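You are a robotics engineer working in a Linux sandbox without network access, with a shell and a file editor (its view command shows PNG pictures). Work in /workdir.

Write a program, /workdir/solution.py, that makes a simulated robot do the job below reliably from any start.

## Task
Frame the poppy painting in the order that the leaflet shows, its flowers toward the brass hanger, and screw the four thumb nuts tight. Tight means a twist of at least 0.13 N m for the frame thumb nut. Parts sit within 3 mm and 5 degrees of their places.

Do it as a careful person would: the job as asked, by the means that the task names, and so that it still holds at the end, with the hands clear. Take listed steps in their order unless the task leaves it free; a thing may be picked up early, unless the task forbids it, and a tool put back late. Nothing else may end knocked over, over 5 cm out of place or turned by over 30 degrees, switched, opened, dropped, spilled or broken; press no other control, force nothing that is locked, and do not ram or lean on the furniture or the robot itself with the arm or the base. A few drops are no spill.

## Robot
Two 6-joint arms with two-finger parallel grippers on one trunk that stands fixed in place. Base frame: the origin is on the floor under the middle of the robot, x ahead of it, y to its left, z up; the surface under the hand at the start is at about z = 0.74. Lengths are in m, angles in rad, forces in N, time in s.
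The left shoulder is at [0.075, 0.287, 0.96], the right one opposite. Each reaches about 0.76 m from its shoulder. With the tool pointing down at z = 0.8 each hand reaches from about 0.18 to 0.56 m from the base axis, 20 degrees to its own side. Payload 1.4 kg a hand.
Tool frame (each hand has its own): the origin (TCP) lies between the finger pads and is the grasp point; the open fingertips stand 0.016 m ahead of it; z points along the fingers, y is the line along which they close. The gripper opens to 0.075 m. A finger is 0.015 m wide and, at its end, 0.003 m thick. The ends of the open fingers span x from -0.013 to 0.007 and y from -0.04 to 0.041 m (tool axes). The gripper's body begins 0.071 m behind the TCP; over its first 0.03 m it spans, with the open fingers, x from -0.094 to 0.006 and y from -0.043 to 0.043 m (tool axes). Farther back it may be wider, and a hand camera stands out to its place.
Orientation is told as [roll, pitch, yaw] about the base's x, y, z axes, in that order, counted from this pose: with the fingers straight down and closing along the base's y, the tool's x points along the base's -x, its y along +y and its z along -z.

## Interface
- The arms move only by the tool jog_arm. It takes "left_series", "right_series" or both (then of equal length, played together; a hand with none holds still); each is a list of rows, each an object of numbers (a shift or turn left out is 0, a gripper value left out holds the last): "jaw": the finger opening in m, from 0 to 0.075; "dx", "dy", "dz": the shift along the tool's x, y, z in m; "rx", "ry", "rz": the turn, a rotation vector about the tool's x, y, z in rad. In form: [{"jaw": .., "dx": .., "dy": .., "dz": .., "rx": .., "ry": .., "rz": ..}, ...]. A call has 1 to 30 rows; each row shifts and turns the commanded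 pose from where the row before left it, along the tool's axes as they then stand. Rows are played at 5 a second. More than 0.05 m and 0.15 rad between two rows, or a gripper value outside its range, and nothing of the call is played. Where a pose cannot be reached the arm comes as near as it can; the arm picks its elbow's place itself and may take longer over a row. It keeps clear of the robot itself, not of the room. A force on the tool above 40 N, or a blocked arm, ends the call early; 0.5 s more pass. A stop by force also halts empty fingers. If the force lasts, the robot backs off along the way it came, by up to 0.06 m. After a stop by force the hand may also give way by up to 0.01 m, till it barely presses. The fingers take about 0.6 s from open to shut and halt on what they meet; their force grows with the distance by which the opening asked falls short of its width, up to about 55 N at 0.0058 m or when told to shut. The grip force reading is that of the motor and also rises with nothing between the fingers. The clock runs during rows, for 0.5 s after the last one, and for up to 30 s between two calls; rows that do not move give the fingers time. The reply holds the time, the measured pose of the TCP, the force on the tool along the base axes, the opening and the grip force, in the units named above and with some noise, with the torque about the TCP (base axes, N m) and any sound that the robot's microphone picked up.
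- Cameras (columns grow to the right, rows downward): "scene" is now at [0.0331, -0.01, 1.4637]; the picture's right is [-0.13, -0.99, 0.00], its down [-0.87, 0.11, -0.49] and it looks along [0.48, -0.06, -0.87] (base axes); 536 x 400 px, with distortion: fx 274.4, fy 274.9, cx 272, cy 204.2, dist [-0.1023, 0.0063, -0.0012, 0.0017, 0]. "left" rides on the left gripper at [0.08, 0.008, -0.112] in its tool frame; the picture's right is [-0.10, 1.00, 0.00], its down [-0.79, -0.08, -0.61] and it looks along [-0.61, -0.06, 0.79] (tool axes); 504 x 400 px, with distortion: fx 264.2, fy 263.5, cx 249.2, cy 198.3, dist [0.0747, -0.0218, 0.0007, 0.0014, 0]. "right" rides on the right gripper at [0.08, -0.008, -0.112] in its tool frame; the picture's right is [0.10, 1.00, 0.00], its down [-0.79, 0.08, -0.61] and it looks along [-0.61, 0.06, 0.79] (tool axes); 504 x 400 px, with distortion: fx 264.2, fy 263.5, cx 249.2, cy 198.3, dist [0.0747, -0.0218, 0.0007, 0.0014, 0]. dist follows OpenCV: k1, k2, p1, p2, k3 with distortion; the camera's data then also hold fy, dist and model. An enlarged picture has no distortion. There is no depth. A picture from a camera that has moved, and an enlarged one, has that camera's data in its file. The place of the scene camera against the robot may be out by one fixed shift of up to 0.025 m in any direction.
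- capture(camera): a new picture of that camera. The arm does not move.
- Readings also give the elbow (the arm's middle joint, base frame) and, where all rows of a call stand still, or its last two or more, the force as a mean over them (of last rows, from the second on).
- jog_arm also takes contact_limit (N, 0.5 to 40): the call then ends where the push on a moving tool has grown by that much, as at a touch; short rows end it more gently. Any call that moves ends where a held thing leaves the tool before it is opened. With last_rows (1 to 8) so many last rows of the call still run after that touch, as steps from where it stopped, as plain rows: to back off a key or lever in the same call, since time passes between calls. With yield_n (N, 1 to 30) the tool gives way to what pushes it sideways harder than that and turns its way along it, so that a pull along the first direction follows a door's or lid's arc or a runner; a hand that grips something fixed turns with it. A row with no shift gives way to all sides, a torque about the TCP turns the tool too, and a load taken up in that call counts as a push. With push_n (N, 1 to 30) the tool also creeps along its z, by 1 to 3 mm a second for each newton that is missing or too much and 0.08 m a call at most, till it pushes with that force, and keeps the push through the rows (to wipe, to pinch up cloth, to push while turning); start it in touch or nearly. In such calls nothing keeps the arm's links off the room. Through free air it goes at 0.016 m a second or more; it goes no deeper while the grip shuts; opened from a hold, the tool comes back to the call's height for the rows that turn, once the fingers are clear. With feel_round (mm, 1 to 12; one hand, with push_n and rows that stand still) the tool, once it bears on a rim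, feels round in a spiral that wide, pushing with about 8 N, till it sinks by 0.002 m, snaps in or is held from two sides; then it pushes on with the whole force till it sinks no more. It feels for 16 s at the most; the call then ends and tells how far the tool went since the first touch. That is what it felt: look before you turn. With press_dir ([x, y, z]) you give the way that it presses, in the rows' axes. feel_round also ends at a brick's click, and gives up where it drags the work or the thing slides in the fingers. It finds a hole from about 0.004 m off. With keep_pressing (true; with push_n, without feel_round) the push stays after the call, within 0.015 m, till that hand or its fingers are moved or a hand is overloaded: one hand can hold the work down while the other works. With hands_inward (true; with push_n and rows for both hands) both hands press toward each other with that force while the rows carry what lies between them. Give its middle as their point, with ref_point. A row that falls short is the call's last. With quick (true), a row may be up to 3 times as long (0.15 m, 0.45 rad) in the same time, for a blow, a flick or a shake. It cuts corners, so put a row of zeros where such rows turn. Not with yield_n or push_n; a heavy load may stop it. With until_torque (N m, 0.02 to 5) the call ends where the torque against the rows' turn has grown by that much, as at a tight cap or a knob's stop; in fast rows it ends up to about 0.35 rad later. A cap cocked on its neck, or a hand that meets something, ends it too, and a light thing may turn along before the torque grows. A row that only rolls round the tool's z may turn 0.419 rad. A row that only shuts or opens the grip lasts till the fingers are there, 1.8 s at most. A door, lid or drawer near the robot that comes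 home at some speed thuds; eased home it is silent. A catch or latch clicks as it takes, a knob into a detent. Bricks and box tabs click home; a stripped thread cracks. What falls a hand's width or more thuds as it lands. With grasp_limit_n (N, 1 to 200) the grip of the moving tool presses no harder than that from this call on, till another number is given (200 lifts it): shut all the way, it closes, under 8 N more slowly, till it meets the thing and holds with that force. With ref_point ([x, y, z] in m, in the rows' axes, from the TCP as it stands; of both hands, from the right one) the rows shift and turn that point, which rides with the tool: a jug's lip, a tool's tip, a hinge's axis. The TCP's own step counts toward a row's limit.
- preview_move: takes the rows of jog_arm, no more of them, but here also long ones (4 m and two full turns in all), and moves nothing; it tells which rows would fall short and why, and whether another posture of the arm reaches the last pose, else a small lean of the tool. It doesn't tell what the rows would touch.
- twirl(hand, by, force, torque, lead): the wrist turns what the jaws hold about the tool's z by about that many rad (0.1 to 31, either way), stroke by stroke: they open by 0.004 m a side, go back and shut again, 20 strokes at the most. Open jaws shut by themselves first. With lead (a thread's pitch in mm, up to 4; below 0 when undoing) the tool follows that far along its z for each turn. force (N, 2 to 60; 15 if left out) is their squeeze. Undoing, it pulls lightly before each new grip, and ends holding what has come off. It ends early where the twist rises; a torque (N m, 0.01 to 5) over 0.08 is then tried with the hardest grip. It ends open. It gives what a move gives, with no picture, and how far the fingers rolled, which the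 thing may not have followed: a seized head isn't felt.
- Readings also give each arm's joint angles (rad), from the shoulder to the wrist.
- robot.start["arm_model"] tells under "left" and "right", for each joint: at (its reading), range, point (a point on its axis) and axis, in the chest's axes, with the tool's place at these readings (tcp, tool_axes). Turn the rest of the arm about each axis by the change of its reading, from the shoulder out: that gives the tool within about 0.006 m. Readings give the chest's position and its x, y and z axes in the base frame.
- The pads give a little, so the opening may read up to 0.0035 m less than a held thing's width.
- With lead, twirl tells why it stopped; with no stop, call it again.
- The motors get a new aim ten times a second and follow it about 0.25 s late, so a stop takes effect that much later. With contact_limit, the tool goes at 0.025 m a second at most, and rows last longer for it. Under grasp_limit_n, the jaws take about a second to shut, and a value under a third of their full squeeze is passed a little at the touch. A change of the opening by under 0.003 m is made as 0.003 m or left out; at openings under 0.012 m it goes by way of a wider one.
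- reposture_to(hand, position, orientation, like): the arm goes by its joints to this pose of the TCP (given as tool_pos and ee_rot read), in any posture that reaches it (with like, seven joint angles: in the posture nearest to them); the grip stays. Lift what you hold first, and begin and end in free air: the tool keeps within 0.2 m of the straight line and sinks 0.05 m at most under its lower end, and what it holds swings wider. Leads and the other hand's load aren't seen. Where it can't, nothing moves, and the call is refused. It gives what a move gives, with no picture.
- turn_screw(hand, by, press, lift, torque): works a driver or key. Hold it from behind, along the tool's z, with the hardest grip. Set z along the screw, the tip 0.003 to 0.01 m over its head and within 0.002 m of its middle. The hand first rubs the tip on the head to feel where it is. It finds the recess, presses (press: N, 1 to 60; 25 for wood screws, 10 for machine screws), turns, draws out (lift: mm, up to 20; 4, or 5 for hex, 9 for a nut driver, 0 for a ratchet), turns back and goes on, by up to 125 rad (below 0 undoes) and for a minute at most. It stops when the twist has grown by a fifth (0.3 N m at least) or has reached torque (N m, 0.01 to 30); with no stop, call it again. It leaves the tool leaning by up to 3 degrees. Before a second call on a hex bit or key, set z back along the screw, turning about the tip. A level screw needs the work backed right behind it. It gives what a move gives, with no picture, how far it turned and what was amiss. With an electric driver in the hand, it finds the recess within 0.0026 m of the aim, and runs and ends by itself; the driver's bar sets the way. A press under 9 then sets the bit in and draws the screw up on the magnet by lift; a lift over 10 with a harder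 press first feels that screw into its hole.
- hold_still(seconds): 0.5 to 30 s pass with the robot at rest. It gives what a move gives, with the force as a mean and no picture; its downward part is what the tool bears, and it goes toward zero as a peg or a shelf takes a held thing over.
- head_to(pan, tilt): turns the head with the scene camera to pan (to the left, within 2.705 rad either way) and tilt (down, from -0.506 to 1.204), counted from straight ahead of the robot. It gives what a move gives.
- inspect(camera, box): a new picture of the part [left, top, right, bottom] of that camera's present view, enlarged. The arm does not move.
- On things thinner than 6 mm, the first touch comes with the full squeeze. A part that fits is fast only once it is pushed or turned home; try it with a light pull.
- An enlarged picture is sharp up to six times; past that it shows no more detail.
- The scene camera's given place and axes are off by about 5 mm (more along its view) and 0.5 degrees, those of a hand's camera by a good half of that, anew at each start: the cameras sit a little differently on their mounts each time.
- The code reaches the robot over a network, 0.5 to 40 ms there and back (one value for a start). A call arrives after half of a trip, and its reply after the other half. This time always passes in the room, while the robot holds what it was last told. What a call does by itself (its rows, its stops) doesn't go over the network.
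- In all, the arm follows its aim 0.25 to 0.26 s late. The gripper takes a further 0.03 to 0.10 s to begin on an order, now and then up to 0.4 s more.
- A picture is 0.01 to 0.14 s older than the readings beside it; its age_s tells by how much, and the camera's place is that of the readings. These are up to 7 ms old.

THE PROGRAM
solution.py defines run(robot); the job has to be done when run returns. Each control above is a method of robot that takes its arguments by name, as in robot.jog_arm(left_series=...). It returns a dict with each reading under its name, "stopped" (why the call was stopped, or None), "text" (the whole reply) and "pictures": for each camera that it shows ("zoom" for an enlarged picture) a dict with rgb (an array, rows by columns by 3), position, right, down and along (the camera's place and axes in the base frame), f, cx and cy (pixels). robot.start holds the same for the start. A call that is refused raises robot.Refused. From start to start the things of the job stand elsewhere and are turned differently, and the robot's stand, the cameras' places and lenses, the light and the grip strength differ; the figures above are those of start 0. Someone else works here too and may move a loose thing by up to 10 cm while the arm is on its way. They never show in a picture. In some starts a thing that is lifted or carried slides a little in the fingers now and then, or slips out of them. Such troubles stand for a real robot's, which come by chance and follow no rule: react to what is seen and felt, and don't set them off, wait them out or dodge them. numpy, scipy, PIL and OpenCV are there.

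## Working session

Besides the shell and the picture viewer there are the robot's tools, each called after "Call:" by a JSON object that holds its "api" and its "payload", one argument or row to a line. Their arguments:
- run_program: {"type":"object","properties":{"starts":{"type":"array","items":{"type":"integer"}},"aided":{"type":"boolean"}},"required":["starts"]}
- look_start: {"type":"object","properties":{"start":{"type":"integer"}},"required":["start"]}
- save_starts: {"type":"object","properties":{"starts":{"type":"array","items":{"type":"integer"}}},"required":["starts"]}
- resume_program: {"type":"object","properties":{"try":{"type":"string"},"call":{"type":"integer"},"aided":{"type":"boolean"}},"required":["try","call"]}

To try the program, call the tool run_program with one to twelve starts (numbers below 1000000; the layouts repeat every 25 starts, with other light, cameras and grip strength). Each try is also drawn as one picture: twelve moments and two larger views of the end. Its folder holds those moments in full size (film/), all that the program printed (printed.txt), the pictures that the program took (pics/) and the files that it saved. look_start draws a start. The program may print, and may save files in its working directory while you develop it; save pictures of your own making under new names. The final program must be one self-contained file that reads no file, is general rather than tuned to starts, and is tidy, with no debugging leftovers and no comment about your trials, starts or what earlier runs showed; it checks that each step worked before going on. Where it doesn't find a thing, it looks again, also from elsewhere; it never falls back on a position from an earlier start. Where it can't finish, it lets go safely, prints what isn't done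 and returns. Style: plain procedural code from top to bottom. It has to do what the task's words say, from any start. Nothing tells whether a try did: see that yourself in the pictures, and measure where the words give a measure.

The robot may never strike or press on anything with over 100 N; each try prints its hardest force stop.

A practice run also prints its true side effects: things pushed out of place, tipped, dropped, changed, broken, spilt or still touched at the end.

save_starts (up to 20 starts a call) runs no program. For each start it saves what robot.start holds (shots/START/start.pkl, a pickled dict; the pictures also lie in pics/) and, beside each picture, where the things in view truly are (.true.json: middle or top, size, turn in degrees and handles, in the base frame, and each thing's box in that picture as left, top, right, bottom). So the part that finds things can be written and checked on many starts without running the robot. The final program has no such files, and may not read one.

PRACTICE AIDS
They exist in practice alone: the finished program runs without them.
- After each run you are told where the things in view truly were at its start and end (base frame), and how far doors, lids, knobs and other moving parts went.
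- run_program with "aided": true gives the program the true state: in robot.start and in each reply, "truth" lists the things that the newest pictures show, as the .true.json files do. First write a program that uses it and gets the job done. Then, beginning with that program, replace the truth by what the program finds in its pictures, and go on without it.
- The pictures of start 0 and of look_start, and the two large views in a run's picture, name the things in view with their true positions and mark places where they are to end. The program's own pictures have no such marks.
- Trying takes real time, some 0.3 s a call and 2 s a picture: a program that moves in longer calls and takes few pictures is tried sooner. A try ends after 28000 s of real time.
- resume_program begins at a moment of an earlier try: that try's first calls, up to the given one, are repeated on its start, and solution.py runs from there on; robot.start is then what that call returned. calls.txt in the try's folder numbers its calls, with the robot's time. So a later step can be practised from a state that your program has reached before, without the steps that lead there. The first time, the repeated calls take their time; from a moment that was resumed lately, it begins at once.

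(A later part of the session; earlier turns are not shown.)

```bash
cd /workdir; cat runs/043_start116/trail.txt | cut -c1-220 | sed -n 150,200p; cat dev/geo.py dev/kin.py dev/main.py dev/trail.py
```

```text
[555 865s 186r] travel right [ 418.75 -379.37  798.81] lift=0.03 room=0.002 margin=0.5246
[558 873s 194r] down 3.303942543780636 
[559 874s 195r] down 1.5368809273639261 
[560 875s 196r] down 0.5249865803227394 
[561 876s 197r] down 0.21061216227702406 
[563 880s 199r] travel right [ 190. -470. 1000.] lift=0.0 room=0.002 margin=0.3325
[572 885s 205r] spot back [482.91 -27.62] -92.00000000000001 score=0.6834
[572 885s 205r] refit back [ 0.    0.    0.    0.    0.   -0.02] share=0.9377 count=271 pic=66
[572 885s 205r] refit painting rest [ 0.11 -0.02 -0.   -0.    0.   -0.76] share=0.5408 count=53 pic=67
[572 885s 205r] refit red rest [ 0.08 -0.03 -0.   -0.    0.    0.19] share=0.6667 count=52 pic=68
[572 885s 206r] refit cream rest [ 0.01  0.02 -0.    0.    0.   -0.17] share=0.5825 count=60 pic=69
[572 885s 206r] refit gilt rest [-0.04 -0.04 -0.   -0.    0.   -5.35] share=0.5169 count=61 pic=70
[572 885s 206r] refit pane rest [-0.05 -0.02 -0.   -0.    0.   -0.6 ] share=0.5688 count=62 pic=71
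[572 885s 206r] spot nut [ 466. -514.] score=0.8434
[573 885s 209r] nut at [ 466. -514.  740.] [ 0.44  0.09 -0.  ] [0. 0. 1.] [0.93 0.76 0.75] score=0.9322 pic=72
[573 885s 209r] spot nut [ 442. -470.] score=0.7643
[574 885s 210r] nut at [ 442. -470.  740.] [ 1.09 -0.28  0.  ] [0. 0. 1.] [0.93 0.77 0.74] score=0.9342 pic=73
[574 885s 210r] spot nut [ 428. -378.] score=0.7331
[575 885s 211r] nut at [ 428. -378.  740.] [-0.92 -0.59  0.  ] [0. 0. 1.] [0.92 0.78 0.67] score=0.924 pic=74
[575 885s 211r] spot nut [ 452. -506.] score=0.1267
[575 885s 211r] SURVEY []  pic=75
[576 885s 212r] TRUE nuts [([0.432, -0.38, 0.746], 145.0, 0), ([0.419, -0.11, 0.782], 165.0, 0), ([0.471, -0.515, 0.746], 107.0, 0), ([0.448, -0.471, 0.746], 119.0, 0)] 
import functools
import itertools
from types import SimpleNamespace

import cv2
import numpy as np
from scipy import sparse
from scipy.optimize import least_squares
from scipy.sparse.csgraph import dijkstra
from scipy.spatial.transform import Rotation

# ---------------------------------------------------------------- geometry

UP = np.array([0.0, 0.0, 1.0])
DOWN = np.diag([-1.0, 1.0, -1.0])
TABLE = 0.74
norm = np.linalg.norm


def turn(vector):
    return Rotation.from_rotvec(np.array(vector, float)).as_matrix()


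def turn_of(R):
    return Rotation.from_matrix(R).as_rotvec()


def ry(a):
    return turn([0, a, 0])


def rz(a):
    return turn([0, 0, a])


def pose(p=(0, 0, 0), R=np.eye(3)):
    T = np.zeros(np.broadcast_shapes(np.shape(p)[:-1], np.shape(R)[:-2]) + (4, 4))
    T[..., :3, :3], T[..., :3, 3], T[..., 3, 3] = R, p, 1
    return T


def inv(T):
    return np.linalg.inv(T)


def apply(T, X):
    return np.asarray(X, float) @ T[:3, :3].T + T[:3, 3]


def apply_each(poses, X):
    return X @ np.swapaxes(poses[..., :3, :3], -1, -2) + poses[..., None, :3, 3]


def shifted(T, d):
    return pose(T[..., :3, 3] + d, T[..., :3, :3])


def about(point, R, d=0.0):
    """The motion that turns by R about a point and shifts by d."""
    point = np.asarray(point, float)
    return pose(point - R @ point + d, R)


def gap(A, B):
    """Shift and turn, in base axes, that lead from pose A to pose B."""
    return np.r_[B[:3, 3] - A[:3, 3], turn_of(B[:3, :3] @ A[:3, :3].T)]


def blend(A, B, s):
    d = gap(A, B) * s
    return pose(A[:3, 3] + d[:3], turn(d[3:]) @ A[:3, :3])


def yaw_of(T):
    return np.arctan2(T[1, 0], T[0, 0])


def flat(x, y, z, yaw):
    return pose([x, y, z], rz(yaw))


def ramp(value, low, high):
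    return np.clip((value - low) / (high - low), 0, 1).astype(np.float32)


# ---------------------------------------------------------------- the arms

SIDE = {'left': 1.0, 'right': -1.0}
LIMITS = np.array([[-2.583, 3.019], [-1.535, 2.059], [0.035, 3.054], [-1.535, 1.535], [0.035, 3.106], [-2.059, 2.059]])
UPPER, FORE, FORE_BEND = 0.264, np.hypot(0.06, 0.245), np.arctan2(0.06, 0.245)
WRIST_TO_TCP = np.array([0.044, 0.0, 0.1663])


def shoulder(hand):
    return np.array([0.06, 0.3 * SIDE[hand], 0.96])


def spin(axis, a):
    """Turns about one of the axes, for an angle or an array of angles."""
    i, j = (axis + 1) % 3, (axis + 2) % 3
    R = np.zeros(np.shape(a) + (3, 3))
    R[..., axis, axis] = 1
    R[..., i, i] = R[..., j, j] = np.cos(a)
    R[..., j, i] = np.sin(a)
    R[..., i, j] = -R[..., j, i]
    return R


def chain(hand, q):
    """The tool's pose, and a point and the axis of each joint, for one or many sets of joint angles."""
    m, q = -SIDE[hand], np.moveaxis(q, -1, 0)
    R = spin(2, m * q[0])
    p = shoulder(hand) + 0.02 * R[..., 0]
    points, axes = [p - 0.02 * R[..., 0]], [m * R[..., 2]]
    for angle, link in zip(q[1:4], ([0, 0, UPPER], [-0.06, 0, 0.245], [0, 0, 0.074])):
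        points.append(p)
        axes.append(R[..., 1])
        R = R @ spin(1, angle)
        p = p + R @ link
    axes.append(m * R[..., 0])
    R = R @ spin(0, m * (q[4] - np.pi / 2)) @ spin(2, m * q[5])
    return pose(p + R @ WRIST_TO_TCP, R), np.array(points + [p, p]), np.array(axes + [m * R[..., 2]])


def forward(hand, q):
    return chain(hand, q)[0]


def jacobian(hand, q):
    T, points, axes = chain(hand, q)
    return np.vstack([np.cross(axes, T[:3, 3] - points).T, axes.T])


def inverse(hand, T):
    """Joint angles for one or many tool poses, and how far they stay from the limits (below 0: out of reach)."""
    m = -SIDE[hand]
    x, y, z = np.moveaxis(T[..., :3, 3] - T[..., :3, :3] @ WRIST_TO_TCP - shoulder(hand), -1, 0)
    swing = np.arctan2(y, x)
    L = spin(2, -swing) @ T[..., :3, :3]
    side = np.arccos(np.clip(m * L[..., 1, 2], -1, 1))
    pitch = np.arctan2(L[..., 0, 2], L[..., 2, 2]) % (2 * np.pi)
    rest = spin(0, m * (np.pi / 2 - side)) @ spin(1, -pitch) @ L
    u, w = np.hypot(x, y) - 0.02 - 0.074 * np.sin(pitch), z - 0.074 * np.cos(pitch)
    d = np.hypot(u, w)
    elbow = np.arccos(np.clip((d * d - UPPER ** 2 - FORE ** 2) / (2 * UPPER * FORE), -1, 1))
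    lean = np.arctan2(u, w) - np.arctan2(FORE * np.sin(elbow), UPPER + FORE * np.cos(elbow))
    q = np.stack([m * swing, lean, elbow + FORE_BEND, pitch - lean - elbow - FORE_BEND, side,
                  m * np.arctan2(rest[..., 1, 0], rest[..., 0, 0])], -1)
    return q, np.minimum(np.minimum(q - LIMITS[:, 0], LIMITS[:, 1] - q).min(-1), 10 * (UPPER + FORE - d))


def tool_axes(heading, lean, roll=0.0):
    """Fingers that lean from straight down toward a heading; with no roll they close on a level line."""
    return spin(2, heading) @ spin(1, -lean) @ DOWN @ spin(2, roll)


def read_pose(reply, hand):
    return pose(reply[hand + '_tool_pos'], Rotation.from_euler('xyz', reply[hand + '_ee_rot']).as_matrix() @ DOWN)



# ---------------------------------------------------------------- the job

LOOKOUTS = np.array([(0.40, 0.2, 0, 0.2, 0), (0.42, 0.08, -0.9, 0.55, 0), (0.34, 0.12, 0.2, 0.1, -0.9),
                     (0.48, 0.2, 0.1, 0.6, 0.6)])


def calibrate(hand):
    """Learn where an arm truly is from four looks at the table."""
    arm, s, looks = W.arms[hand], SIDE[hand], []
    use(hand)
    for x, y, heading, lean, roll in LOOKOUTS + [0, 0, 0, 0.1, 0] * np.array(W.setbacks % 3):
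        travel(hand, pose([x, s * y, 0.9], tool_axes(s * heading, lean, s * roll)), OPEN)
        set_jaw(hand, OPEN, 1)
        looks.append((capture(hand), arm.q.copy(), arm.slack))
    find_fingertips(hand, [look[0] for look in looks])
    blind = finger_mask(dict(arm.whole, T=arm.camera), np.eye(4), arm.jaw)
    for view, arm.q, arm.slack in looks:
        arm.fix = np.eye(4)
        locate(hand, dict(view, blind=blind), wide=0.09 if arm.notes else 0.16)
    trail('MODEL', hand, len(arm.notes), np.degrees(arm.model[:6]), arm.model[6:] * 1000)
    if len(arm.notes) < 2:
        raise Setback(f'the {hand} camera does not find the parts')


def insist(step, *arguments):
    """Carry out a step. After a setback, look at the table anew and try again."""
    for attempt in range(5):
        try:
            if attempt:
                for hand in SIDE:
                    back_off(hand)
            if attempt and step is not survey:
                survey()
            return step(*arguments)
        except (Setback, W.robot.Refused) as trouble:
            print('Setback:', trouble)
            trail('SETBACK', trouble)
            mark(f'setback{W.setbacks}')
            W.setbacks += 1
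    raise Setback('five tries in a row have failed')


def give_up(hand):
    try:
        put_back(hand)
        park(hand)
    except (Setback, W.robot.Refused) as trouble:
        print('Setback:', trouble)


def work():
    for name in LAYERS:
        if name not in W.laid:
            insist(stack, name)
    while len(W.tight) < 4:
        insist(survey)
        insist(fasten, 'right')
    for hand in SIDE:
        park(hand)


def run(robot):
    robot = Spy(robot)
    vars(W).update(robot=robot, arms={hand: new_arm(robot.start, hand) for hand in SIDE}, parts={}, room=[],
                   scene_fix=np.eye(4), last='right', touched=set(), laid=[], turned={}, tight=[], setbacks=0)
    try:
        insist(survey)
        for hand in SIDE:
            insist(calibrate, hand)
        mark('ready')
        insist(place_back)
        mark('placed')
        work()
        print('The painting is framed and the four nuts are tight.')
    except Setback as trouble:
        for hand in SIDE:
            give_up(hand)
        print(f'Stopped: {trouble}. Not laid:', ', '.join(n for n in LAYERS if n not in W.laid) or 'nothing',
              f'- nuts not tight: {4 - len(W.tight)}.')
    trail('END', W.laid, W.tight, W.setbacks)

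import pickle, time
_T=dict(n=0,t0=time.time(),log=open('trail.txt','w'))
np.set_printoptions(precision=2,suppress=True,linewidth=220)
def _draw(view,things,others):
    im=np.clip(view['rgb'],0,255).astype(np.uint8)[:,:,::-1].copy()
    if view['blind'] is not None:
        cs,_=cv2.findContours((view['blind']>0).astype(np.uint8),cv2.RETR_LIST,cv2.CHAIN_APPROX_NONE); cv2.drawContours(im,cs,-1,(255,128,0),1)
    if things:
        X,n,step=outline(view,things,others)
        if len(X):
            f,st,us=find_edges(view,X,n,step,3)
            for uv,a,b,c in zip(project(view,X),f,st,us):
                if c: cv2.circle(im,tuple(np.round(uv*16).astype(int).tolist()),14,(0,255,0) if b>0.2 and abs(a)<0.9*max(1,view['f'][0]/900) else (0,0,255),-1,cv2.LINE_AA,4)
    return im
def trail(tag,*a,views=None,things=None,**k):
    s=f"[{_T.get('calls',0)} {_T.get('clock',0):.0f}s {time.time()-_T['t0']:.0f}r] {tag} "+' '.join(str(x) for x in a)+' '+' '.join(f'{n}={round(float(v),4) if isinstance(v,(float,np.floating)) else v}' for n,v in k.items())
    if views is not None:
        _T['n']+=1; s+=f" pic={_T['n']}"
        ims=[_draw(v,*(things or ([],[]))) for v in views]; H=max(i.shape[0] for i in ims)
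        if not _T.get('lean'): pickle.dump((tag,a,[dict(v,rgb=cv2.imencode('.jpg',np.clip(v['rgb'],0,255).astype(np.uint8),[cv2.IMWRITE_JPEG_QUALITY,98,cv2.IMWRITE_JPEG_SAMPLING_FACTOR,cv2.IMWRITE_JPEG_SAMPLING_FACTOR_444])[1],blind=None if v['blind'] is None else np.packbits(v['blind']>0)) for v in views],things,{h:(tool(h),m.jaw) for h,m in W.arms.items()}),open(f"v{_T['n']:03d}.pkl",'wb'))
        cv2.imwrite(f"v{_T['n']:03d}.jpg",np.hstack([cv2.copyMakeBorder(i,0,H-i.shape[0],0,0,0) for i in ims]))
    _T['log'].write(s+'\n'); _T['log'].flush()
class Spy:
    def __init__(s,r): s._r=r; s.start=r.start; s.Refused=r.Refused
    def __getattr__(s,n):
        f=getattr(s._r,n)
        def call(**k):
            r=f(**k); _T['calls']=_T.get('calls',0)+1; _T['clock']=r.get('clock',_T.get('clock',0)); _T['last']=r if 'right_moment' in r else _T.get('last')
            if n in('capture','inspect'):
                for c,p in r.get('pictures',{}).items(): p['src']=(_T['calls'],k.get('camera'),n)
            if r.get('truth') is not None: _T['truth']=r['truth']
            if 'sound' in r['text'] or 'heard' in r['text']: trail('SOUND',[l for l in r['text'].split('\n') if 'sound' in l or 'heard' in l])
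            return r
        return call
_view_of=view_of
def view_of(p): return dict(_view_of(p),src=p.get('src'))
_KIND={'frame back':'back','poppy painting':'painting','red window mount':'red','cream window mount':'cream','gilt slip':'gilt','acrylic pane':'pane','walnut frame':'frame','frame thumb nut':'nut'}
def _truth():
    if W.robot.start.get('truth') is None: return [],None
    tr=W.robot.inspect(camera='scene',box=[0,0,536,400]).get('truth') or []
    b=[t for t in tr if t['name']=='frame back']
    return tr,(flat(*b[0]['centre'][:2],0.74,np.radians(b[0]['yaw']))@pose([0,-0.012,0]) if b else None)
def true_pose(name):
    tr,B=_truth()
    for t in tr:
        if _KIND.get(t['name'])==name:
            trail('TRUE',name,t['centre'],'yaw',t['yaw'],'tilt',t['tilt'],t['foot_top_z'],'in back',None if B is None else (apply(inv(B),t['centre'])*1000).round(1),'back',None if B is None else ((B[:2,3]*1000).round(),np.degrees(yaw_of(B)).round().item()))
def true_nut(near,k):
    tr,B=_truth(); nuts=[t for t in tr if t['name']=='frame thumb nut']
    if nuts and B is not None:
        S=apply(B,SQUARE[k]*[STUD_X,STUD_Y,0]); t=min(nuts,key=lambda t:norm(np.array(t['centre'][:2])-S[:2]))
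        trail('TRUE nut',t['centre'],'yaw',t['yaw'],'tilt',t['tilt'],t['foot_top_z'],'back',(B[:2,3]*1000).round(),np.degrees(yaw_of(B)).round())

def mark(tag):
    d={k:v for k,v in vars(W).items() if k!='robot'}
    pickle.dump((d,_T.get('calls',0)),open(f"mark_{tag}.pkl",'wb')); trail('MARK',tag,'call',_T.get('calls',0))
def unmark(robot,run,tag):
    import glob
    d,_T['calls']=pickle.load(open(sorted(glob.glob(f'/workdir/runs/{run}*'))[0]+f'/mark_{tag}.pkl','rb')); vars(W).update(d); W.robot=Spy(robot)
    if run<'035':
        for t in list(W.parts.values())+W.room:
            for b in list(t['blocks'])+t['filling']: b[6:]=np.where(b[6:]==10,11,b[6:])
            for b in t['rods']: b[5]=11 if b[5]==10 else b[5]
        for a in W.arms.values(): a.adrift=False
        if 'pane' in W.laid:
            dull = {PAINT['red']: 'glazed red', PAINT['cream']: 'glazed cream', PAINT['table']: 'glazed cream'}
            back=W.parts['back']; back['filling'] = [np.r_[b[:6], [PAINT[dull.get(paint, 'unsure')] for paint in b[6:]]] for b in back['filling']]
    if run<'036': W.room=W.room[1:]
    if run<'039':
        W.touched=set(n for n in W.laid if n in LAYERS)|set(held()); W.laid=[n for n in W.laid if n in LAYERS]
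        if tag.startswith('setback') and len(W.laid)<6: W.touched.add(LAYERS[len(W.laid)])
    return W.robot
```

```bash
cd /workdir/dev; cat vis.py
```

```text
# ---------------------------------------------------------------- the parts
# Each part has x along its long side and its origin in the middle of its underside.

COLOURS = {
    'table': (165, 148, 104), 'board': (152, 112, 58), 'walnut': (88, 54, 37), 'red': (170, 48, 40),
    'cream': (205, 197, 165), 'gilt': (188, 138, 28), 'rail': (175, 124, 76), 'brass': (172, 122, 28),
    'glass': (88, 132, 102), 'glazed red': (100, 66, 54), 'glazed cream': (132, 124, 97), 'unsure': (165, 148, 104)}
PAINT = {name: i for i, name in enumerate(COLOURS)}
LOG_COLOUR = np.log(np.array(list(COLOURS.values()), float))

SHEET_X, SHEET_Y = 0.075, 0.055
FRAME_X, FRAME_Y, FRAME_H = 0.096, 0.076, 0.012
WINDOW_X, WINDOW_Y = 0.068, 0.048
FLOOR_H, WALL_H, WALL_W, GAP_X, GAP_Y = 0.008, 0.023, 0.02, 0.022, 0.019
FRAME_TOP = WALL_H + FRAME_H
STUD_X, STUD_Y, STUD_R, STUD_H = 0.085, 0.065, 0.0025, 0.045
REST_H = 0.014
NUT_R, NUT_H, COLLAR_R, COLLAR_H, HOLE_R = 0.011, 0.013, 0.0062, 0.004, 0.0029
NUT_MIDDLE = (COLLAR_H + NUT_H) / 2 * UP
BORDER = {'red': (0.021, 0.020), 'cream': (0.017, 0.016), 'gilt': (0.011, 0.011)}
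THICK = {'painting': 0.003, 'red': 0.003, 'cream': 0.003, 'gilt': 0.003, 'pane': 0.002}
CORNERS = [(1, 1), (-1, 1), (-1, -1), (1, -1)]
SQUARE = np.array([[i, j, 0.0] for i, j in CORNERS])
CIRCLE = np.array([rz(k * np.pi / 18)[:, 0] for k in range(36)])


def block(x0, x1, y0, y1, z0, z1, top, side=None):
    return [min(x0, x1), min(y0, y1), z0, max(x0, x1), max(y0, y1), z1, PAINT[top], PAINT[side or top]]


def ring(a, b, c, d, h, top, side=None):
    return ([block(-a, a, s * d, s * b, 0, h, top, side) for s in (1, -1)]
            + [block(s * c, s * a, -d, d, 0, h, top, side) for s in (1, -1)])


def shape_of(kind):
    """Blocks and upright rods (x, y, radius, foot, top, paint) that make up a part."""
    blocks, rods = [], []
    if kind == 'back':
        blocks = [block(-FRAME_X, FRAME_X, -FRAME_Y, FRAME_Y, 0, FLOOR_H, 'board', 'unsure'),
                  block(-0.012, 0.012, FRAME_Y, FRAME_Y + 0.024, 0, 0.002, 'unsure')]
        for i, j in CORNERS:
            blocks.append(block(i * GAP_X, i * FRAME_X, j * (FRAME_Y - WALL_W), j * FRAME_Y, FLOOR_H, WALL_H, 'walnut'))
            blocks.append(block(i * (FRAME_X - WALL_W), i * FRAME_X, j * GAP_Y, j * FRAME_Y, FLOOR_H, WALL_H, 'walnut'))
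            rods.append([i * STUD_X, j * STUD_Y, STUD_R, WALL_H, STUD_H - 0.0018, PAINT['brass']])
    elif kind == 'frame':
        blocks = ring(FRAME_X, FRAME_Y, WINDOW_X, WINDOW_Y, FRAME_H, 'walnut')
    elif kind == 'painting':
        blocks = [block(-SHEET_X, SHEET_X, -SHEET_Y, SHEET_Y, 0, THICK[kind], 'cream', 'table')]
    elif kind == 'pane':
        blocks = ring(SHEET_X, SHEET_Y, SHEET_X - 0.0015, SHEET_Y - 0.0015, THICK[kind], 'glass')
    elif kind in BORDER:
        blocks = ring(SHEET_X, SHEET_Y, SHEET_X - BORDER[kind][0], SHEET_Y - BORDER[kind][1], THICK[kind], kind,
                      'table')
    elif kind == 'rest':
        blocks = [block(s * 0.027, s * 0.043, -0.053, 0.053, 0, REST_H, 'rail') for s in (1, -1)]
        blocks.append(block(-0.027, 0.027, -0.008, 0.008, 0, 0.006, 'rail'))
    elif kind == 'nut':
        rods = [[0, 0, NUT_R, COLLAR_H, NUT_H, PAINT['brass']], [0, 0, COLLAR_R, 0, COLLAR_H, PAINT['unsure']]]
    return np.array(blocks).reshape(-1, 8), np.array(rods).reshape(-1, 6)


def part(kind, T):
    """A part at a pose. Its filling is what lies in it: that hides things, but its outline is not looked for."""
    blocks, rods = shape_of(kind)
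    return {'kind': kind, 'T': T, 'blocks': blocks, 'rods': rods, 'filling': []}


def box(T, *sides):
    return dict(part('box', T), blocks=np.array([block(*sides, 'unsure')]))


# ---------------------------------------------------------------- pictures

GAMMA = 2.2


def view_of(picture):
    """A picture with its camera's pose as a matrix."""
    axes = np.column_stack([picture['right'], picture['down'], picture['along']])
    return {'rgb': np.asarray(picture['rgb'], np.float32), 'T': pose(picture['position'], turn(turn_of(axes))),
            'f': np.array([picture['f'], picture.get('fy', picture['f'])]),
            'c': np.array([picture['cx'], picture['cy']]), 'dist': picture.get('dist'), 'blind': None}


def bend(view, xy):
    if view['dist'] is None:
        return xy
    k1, k2, p1, p2, k3 = view['dist']
    x, y = xy[..., 0], xy[..., 1]
    r = np.minimum(x * x + y * y, 2.2)
    s = 1 + k1 * r + k2 * r * r + k3 * r ** 3
    return np.stack([x * s + 2 * p1 * x * y + p2 * (r + 2 * x * x), y * s + p1 * (r + 2 * y * y) + 2 * p2 * x * y], -1)


def project(view, X):
    d = apply(inv(view['T']), X)
    return bend(view, d[..., :2] / np.maximum(d[..., 2:], 1e-3)) * view['f'] + view['c']


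def rays(view, uv):
    seen = (np.asarray(uv, float) - view['c']) / view['f']
    xy = seen
    for _ in range(0 if view['dist'] is None else 10):
        xy = xy + seen - bend(view, xy)
    d = np.concatenate([xy, np.ones_like(xy[..., :1])], -1) @ view['T'][:3, :3].T
    return d / norm(d, axis=-1, keepdims=True)


def on_level(view, uv, z):
    d, eye = rays(view, uv), view['T'][:3, 3]
    return eye + d * ((z - eye[2]) / d[..., 2:])


def in_view(view, uv, margin=0):
    size = np.array(view['rgb'].shape[1::-1])
    return ((uv >= margin) & (uv <= size - 1 - margin)).all(-1)


def sample(image, uv):
    maps = np.asarray(uv, np.float32).reshape(uv.shape[0], -1, 2)
    out = cv2.remap(image, maps, None, cv2.INTER_LINEAR, borderMode=cv2.BORDER_REPLICATE)
    return out.reshape(uv.shape[:-1] + image.shape[2:])


def trace(things, eye, d):
    """Distance and paint of the first surface along each ray."""
    far = np.where(d[:, 2] < -1e-6, (TABLE - eye[2]) / np.minimum(d[:, 2], -1e-6), 9.0)
    paint = np.full(len(d), PAINT['table'])
    for thing in things:
        o, v = apply(inv(thing['T']), eye), d @ thing['T'][:3, :3] + 1e-12
        for b in list(thing['blocks']) + thing['filling']:
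            t0, t1 = (b[:3] - o) / v, (b[3:6] - o) / v
            enter = np.minimum(t0, t1)
            t = enter.max(1)
            hit = (t <= np.maximum(t0, t1).min(1)) & (t > 0) & (t < far)
            far = np.where(hit, t, far)
            paint = np.where(hit, np.where(enter.argmax(1) == 2, b[6], b[7]), paint)
        for x, y, r, z0, z1, colour in thing['rods']:
            a, e = (v[:, :2] ** 2).sum(1), o[:2] - [x, y]
            mid = -(v[:, :2] @ e) / a
            square = mid ** 2 - (e @ e - r * r) / a
            half = np.sqrt(np.maximum(square, 0))
            t0, t1 = (z0 - o[2]) / v[:, 2], (z1 - o[2]) / v[:, 2]
            t = np.maximum(mid - half, np.minimum(t0, t1))
            hit = (square > 0) & (t <= np.minimum(mid + half, np.maximum(t0, t1))) & (t > 0) & (t < far)
            far, paint = np.where(hit, t, far), np.where(hit, colour, paint)
    return far, paint.astype(int)


def edge_points(thing, eye, step):
    """Points on all edges of a part, and the edges' directions, in the part's own axes."""
    points, along = [], []

    def line(a, b):
        n = max(1, int(norm(b - a) / step))
        points.append(a + (b - a) * ((np.arange(n) + 0.5) / n)[:, None])
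        along.append(np.tile((b - a) / norm(b - a), (n, 1)))

    for b in thing['blocks']:
        for k in range(3):
            if b[3 + k] - b[k] < 0.004:
                continue
            for i in (0, 3):
                for j in (0, 3):
                    a = b[:3].copy()
                    a[(k + 1) % 3], a[(k + 2) % 3] = b[(k + 1) % 3 + i], b[(k + 2) % 3 + j]
                    line(a, a + np.eye(3)[k] * (b[3 + k] - b[k]))
    o = apply(inv(thing['T']), eye)
    for x, y, r, z0, z1, _ in thing['rods']:
        a = np.linspace(0, 2 * np.pi, max(12, int(4 * np.pi * r / step)), endpoint=False)
        for z in (z0, z1) if z1 - z0 > 0.001 else (z1,):
            points.append(np.column_stack([x + r * np.cos(a), y + r * np.sin(a), z + 0 * a]))
            along.append(np.column_stack([-np.sin(a), np.cos(a), 0 * a]))
        reach = np.hypot(o[0] - x, o[1] - y)
        if z1 - z0 > 0.001 and reach > r:
            for s in (1, -1):
                a = np.arctan2(o[1] - y, o[0] - x) + s * np.arccos(r / reach)
                foot = np.array([x + r * np.cos(a), y + r * np.sin(a), z0])
                line(foot, foot + UP * (z1 - z0))
    return np.vstack(points), np.vstack(along)


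def outline(view, movers, others, spacing=5.0):
    """The visible edges between unlike colours: points, picture normals and expected colour steps."""
    eye = view['T'][:3, 3]
    X, tangent = [], []
    for thing in movers:
        step = spacing * max(norm(thing['T'][:3, 3] - eye), 0.1) / view['f'][0]
        points, along = edge_points(thing, eye, max(step, 0.0008))
        X.append(apply(thing['T'], points))
        tangent.append(along @ thing['T'][:3, :3].T)
    X, tangent = np.vstack(X), np.vstack(tangent)
    uv = project(view, X)
    t = project(view, X + 1e-4 * tangent) - uv
    depth = (X - eye) @ view['T'][:3, 2]
    keep = in_view(view, uv, -25) & (depth > 0.03) & (norm(t, axis=1) * depth > 0.3e-4 * view['f'][0])
    X, uv, t, depth = X[keep], uv[keep], t[keep], depth[keep]
    n = t[:, ::-1] * [1, -1] / norm(t, axis=1, keepdims=True)
    things, distance = movers + others, norm(X - eye, axis=1)
    far0, paint0 = trace(things, eye, rays(view, uv - 0.15 * n))
    far1, paint1 = trace(things, eye, rays(view, uv + 0.15 * n))
    step = LOG_COLOUR[paint1] - LOG_COLOUR[paint0]
    keep = (np.abs(np.minimum(far0, far1) - distance) < 0.001 + depth / view['f'][0]) & (norm(step, axis=1) > 0.3)
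    keep &= (paint0 != PAINT['unsure']) & (paint1 != PAINT['unsure'])
    return X[keep], n[keep], step[keep]


def likeness(change, step):
    """How well changes of log colour match the expected steps. Shadows count little at coloured edges."""
    hue = norm(step - step.mean(-1, keepdims=True), axis=-1, keepdims=True)
    drop = np.where(hue > 0.6 * np.abs(step.sum(-1, keepdims=True)) / 3 ** 0.5, 0.85, 0.0)
    step, change = step - drop * step.mean(-1, keepdims=True), change - drop * change.mean(-1, keepdims=True)
    size = norm(step, axis=-1)
    signal = (change * step).sum(-1) / size
    stray = np.sqrt(np.maximum((change ** 2).sum(-1) - signal ** 2, 0))
    return np.clip((signal - stray) / np.minimum(size, 1.0), 0, None)


def find_edges(view, X, n, step, reach):
    """Offset of the best matching edge from each point, its strength, and whether the point can be seen."""
    offsets = np.arange(-reach - 3, reach + 4)
    line = project(view, X)[:, None] + offsets[:, None] * n[:, None]
    side = n[:, None, ::-1] * [1, -1]
    colour = sum(sample(view['rgb'], line + k * side) for k in (-1, 0, 1)) / 3 + 4
    usable = in_view(view, line, 1)
    if view['blind'] is not None:
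        usable &= sample(view['blind'], line) < 0.1
    usable = usable[:, 5:-1] & usable[:, 1:-5] & usable[:, 3:-3]
    wide = likeness(np.log(colour[:, 5:-1] / colour[:, 1:-5]), step[:, None]) * usable
    narrow = likeness(np.log(colour[:, 4:-2] / colour[:, 2:-4]), step[:, None])
    offsets = offsets[3:-3]
    best = (np.minimum(wide, 0.8) * np.sqrt(narrow) * np.exp(-0.7 * (offsets / reach) ** 2)).argmax(1)
    rows = np.arange(len(X))
    light = (colour[rows[:, None], best[:, None] + np.arange(7)] / 100) ** GAMMA
    rise = np.diff(light, axis=1)
    whole = rise[:, 1:5].sum(1)
    weights = np.maximum(np.einsum('nkc,nc->nk', rise, whole), 0) * [0.3, 1, 1, 1, 1, 0.3]
    weights = (weights / (weights.max(1, keepdims=True) + 1e-12)) ** 2 + 1e-9
    found = offsets[best] + weights @ (np.arange(6) - 2.5) / weights.sum(1)
    return found, wide[rows, best], usable[:, reach]


def pixel_slopes(view, X, n):
    """How each point's picture moves along its normal when the point shifts."""
    uv = project(view, X)
    return np.column_stack([((project(view, X + 1e-5 * e) - uv) * n).sum(1) / 1e-5 for e in np.eye(3)])


def align(views, movers, others, pivot, spread, reaches=(8, 5, 3, 2, 2)):
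    """The rigid motion about a pivot that lays the movers' outline on the pictures.

    spread gives how far each of the six parts of the motion may be expected to go. Returns the motion,
    the share of the outline that was found, the number of points found and the motion's covariance.
    """
    prior = np.diag(1 / np.asarray(spread, float) ** 2) if np.ndim(spread) == 1 else np.linalg.inv(spread)
    x, share, count, information = np.zeros(6), 0.0, 0, prior
    for reach in reaches:
        motion = about(pivot, turn(x[3:]), x[:3])
        moved = [dict(thing, T=motion @ thing['T']) for thing in movers]
        J, offset, weight, seen, scale = [], [], [], [], []
        for view in views:
            X, n, step = outline(view, moved, others)
            if len(X):
                found, strength, usable = find_edges(view, X, n, step, reach)
                g = pixel_slopes(view, X, n)
                J.append(np.hstack([g, np.cross(X - pivot - x[:3], g)]))
                offset.append(found)
                weight.append(np.minimum(strength, 0.7) / 0.7 * (strength > 0.2))
                seen.append(usable)
                scale.append(np.full(len(X), max(1.0, view['f'][0] / 900)))
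        if not J:
            break
        J, offset, weight, seen, scale = map(np.concatenate, (J, offset, weight, seen, scale))
        dx = np.zeros(6)
        for width in (reach, 0.6 * reach, 0.4 * reach, 0.3 * reach, 0.3 * reach):
            w = weight / (1 + ((offset - J @ dx) / (width * scale)) ** 2) ** 2 / scale ** 2
            information = J.T @ (J * w[:, None]) + prior
            dx = np.linalg.solve(information, J.T @ (w * offset) - prior @ x)
        good = (weight > 0) & (np.abs(offset - J @ dx) < 0.9 * scale)
        share, count = (good & seen).sum() / max(seen.sum(), 1), int(good.sum())
        x = np.r_[x[:3] + dx[:3], turn_of(turn(dx[3:]) @ turn(x[3:]))]
    return about(pivot, turn(x[3:]), x[:3]), share, count, np.linalg.inv(information)


def lattice(*spans):
    """All combinations of some (extent, step) ranges."""
    axes = [np.arange(-int(extent / step), int(extent / step) + 1) * step for extent, step in spans]
    return np.stack(np.meshgrid(*axes, indexing='ij'), -1).reshape(-1, len(spans))


def best_motion(view, movers, others, axes, spans, blur):
    """The rigid motion whose outline fits the picture best, out of six ranges along and about the axes of a pose."""
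    X, n, step = outline(view, movers, others)
    if len(X) < 8:
        return np.eye(4)
    motions, pivot = lattice(*spans) @ np.kron(np.eye(2), axes[:3, :3].T), axes[:3, 3]
    pick = np.unique(np.linspace(0, len(X) - 1, 220).astype(int))
    X, n, step = X[pick] - pivot, n[pick], step[pick]
    image = np.log(cv2.GaussianBlur(view['rgb'], (0, 0), blur / 2) + 4)
    scores = []
    for chunk in np.array_split(motions, len(motions) // 1500 + 1):
        R = Rotation.from_rotvec(chunk[:, 3:]).as_matrix()
        uv = project(view, X @ R.transpose(0, 2, 1) + pivot + chunk[:, None, :3])
        change = sample(image, uv + blur * n) - sample(image, uv - blur * n)
        strength = np.minimum(likeness(change, step) / 0.7, 1) * in_view(view, uv)
        if view['blind'] is not None:
            strength *= sample(view['blind'], uv + blur * n) + sample(view['blind'], uv - blur * n) < 0.5
        scores.append(strength.mean(1))
    best = motions[np.concatenate(scores).argmax()]
    return about(pivot, turn(best[3:]), best[:3])


def find_disc(view, T, radius, reach):
    """The middle of a disc that differs from what lies round it, sought in the level plane of T, and its contrast."""
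    step, half = radius / 14, int((reach + 1.5 * radius) / radius * 14)
    a, b = np.meshgrid(*[np.arange(-half, half + 1) * step] * 2)
    image = np.log(sample(view['rgb'], project(view, apply(T, np.stack([a, b, 0 * a], -1)))) + 6)
    i, j = np.meshgrid(*[np.arange(-18, 19)] * 2)
    r, sector = np.hypot(i, j) - 14, (np.arctan2(j, i) % (2 * np.pi) / (np.pi / 4)).astype(int)
    band = -r * np.exp(-r * r / 3.0)
    steps = []
    for k in range(8):
        inside, outside = np.maximum(band, 0) * (sector == k), np.maximum(-band, 0) * (sector == k)
        steps.append(norm(cv2.filter2D(image, -1, inside / inside.sum() - outside / outside.sum()), axis=2))
    score = np.sqrt(steps).mean(0) ** 2 * (np.hypot(a, b) <= reach)
    peak = np.maximum(score - 0.85 * score.max(), 0)
    k = np.unravel_index(score.argmax(), score.shape)
    peak *= np.hypot(a - a[k], b - b[k]) < 4 * step
    return apply(T, [(peak * a).sum() / peak.sum(), (peak * b).sum() / peak.sum(), 0]), score.max()


def match_nut(view, poses, reach):
    """Of some poses of a nut, the one whose outline and hole fit best when shifted across the line of sight; and how well.

    The first pose is slightly preferred.
    """
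    eye, middle, step = view['T'][:3, 3], apply(poses[0], NUT_MIDDLE), 0.0003
    axes, half = np.linalg.svd([middle - eye])[2], int((reach + 0.018) / step)
    shifts = np.dstack(np.mgrid[-half:half + 1, -half:half + 1][::-1]) * step @ axes[1:]
    _, g, b = np.moveaxis(np.log(sample(view['rgb'], project(view, middle + shifts)) + 6), -1, 0)
    brass = ramp(g - b - np.median(g - b), 0.15, 0.45)
    dark = ramp(cv2.medianBlur((g * 40).astype(np.uint8), 41) / 40 - g, 0.1, 0.6)
    brass = np.maximum(brass, dark * (cv2.blur(brass, (41, 41)) > 0.5))

    def drum(T, radius, *heights):
        X = apply(T, np.vstack([radius * CIRCLE + z * UP for z in heights])) - eye
        uv = X @ axes[1:].T / (X @ axes[:1].T) * (axes[0] @ (middle - eye)) / step + 70
        return cv2.fillConvexPoly(np.zeros((141, 141), np.uint8), cv2.convexHull((uv * 16).astype(np.int32)), 1, 8, 4)

    def contrast(image, mask, width):
        kernel = cv2.getStructuringElement(cv2.MORPH_ELLIPSE, (2 * width + 1,) * 2)
        inside, outside = mask - cv2.erode(mask, kernel), cv2.dilate(mask, kernel) - mask
        return cv2.filter2D(image, -1, inside / max(inside.sum(), 1) - outside / outside.sum())

    best = (poses[0], 0.0)
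    for k, T in enumerate(poses):
        facing = T[:3, 2] @ (eye - middle) / norm(eye - middle)
        score = contrast(brass, drum(T, NUT_R, COLLAR_H, NUT_H) | drum(T, COLLAR_R, 0, COLLAR_H), 8) + 0.02 * (k == 0)
        score += 0.25 * min(abs(facing) / 0.4, 1) * (contrast(dark, drum(T, HOLE_R, NUT_H * (facing > 0)), 6) - 0.5)
        score *= norm(shifts, axis=-1) < reach
        if score.max() > best[1]:
            best = (shifted(T, shifts.reshape(-1, 3)[score.argmax()]), score.max())
    return best


def find_pin(view, foot, radius, height, reach):
    """The level shift of a brass pin with a chamfered tip from where it is expected, and how clearly it shows."""
    top = project(view, foot + height * UP)
    size = np.ptp(project(view, foot + radius * CIRCLE)[:, 0])
    half = int(3 * size)

    def shape(wider, low):
        rings = [(radius + wider, low), (radius + wider, height - 0.0018), (radius - 0.0009 + wider, height + wider / 2)]
        uv = np.vstack([project(view, foot + r * CIRCLE + z * UP) for r, z in rings]) - top + half
        mask = np.zeros((2 * half + 1,) * 2, np.uint8)
        return cv2.fillConvexPoly(mask, cv2.convexHull((uv * 16).astype(np.int32)), 255, cv2.LINE_AA, 4) / 255

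    inside = shape(0, 0.4 * height)
    outside = np.maximum(shape(0.0012, 0.5 * height) - shape(0, -height), 0)
    colour = np.clip(view['rgb'], 0, 255).astype(np.uint8)
    change = np.log(colour + 6.0) - np.log(cv2.medianBlur(colour, 2 * int(2 * size) + 1) + 6.0)
    brassy = np.clip(np.maximum(change[..., 0], 0) + np.maximum(change[..., 0] - change[..., 2], 0), 0, 0.7) / 0.7
    fit = cv2.filter2D(brassy, -1, inside / inside.sum() - outside / outside.sum())
    shifts = lattice((reach, 0.0001), (reach, 0.0001), (0, 1))
    score = sample(fit.astype(np.float32), project(view, foot + height * UP + shifts))
    return shifts[score.argmax()], score.max()


def find_nut(view, top, reach):
    """The middle of a nut's top, from its hole and, for the distance, the width of its rim; and how clearly it shows."""
    eye = view['T'][:3, 3]
    hole, contrast = find_disc(view, pose(top), HOLE_R, reach)
    a = np.linspace(0, 2 * np.pi, 360, endpoint=False)
    spokes = np.column_stack([np.cos(a), np.sin(a), 0 * a]) @ rz(np.arctan2(*(hole - eye)[1::-1])).T
    r = np.arange(0.008, 0.014, 0.00005)
    image = np.log(sample(view['rgb'], project(view, hole + r[:, None, None] * spokes)) + 25)
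    edge, r = norm(image[4:] - image[:-4], axis=2), r[2:-2]
    edge /= edge.max(0) + 0.08
    waves = np.column_stack([a * 0 + 1, np.cos(a), np.sin(a), 1 + np.cos(2 * a), np.sin(2 * a)])
    rim = np.full(len(a), r[np.convolve((edge ** 2).mean(1), np.hanning(25), 'same').argmax()])
    for width in (0.0012, 0.0008, 0.0008):
        near = edge ** 4 * (np.abs(r[:, None] - rim) < width) + 1e-9
        weight = np.minimum(near.max(0) ** 0.25, 0.6)
        fit = np.linalg.lstsq(waves * weight[:, None], r @ near / near.sum(0) * weight, rcond=None)[0]
        rim = waves @ fit
    middle = hole + fit[1] * spokes[0] + fit[2] * spokes[90]
    return eye + (middle - eye) * NUT_R / fit[0], (contrast > 0.3) * (weight > 0.45).mean()
```

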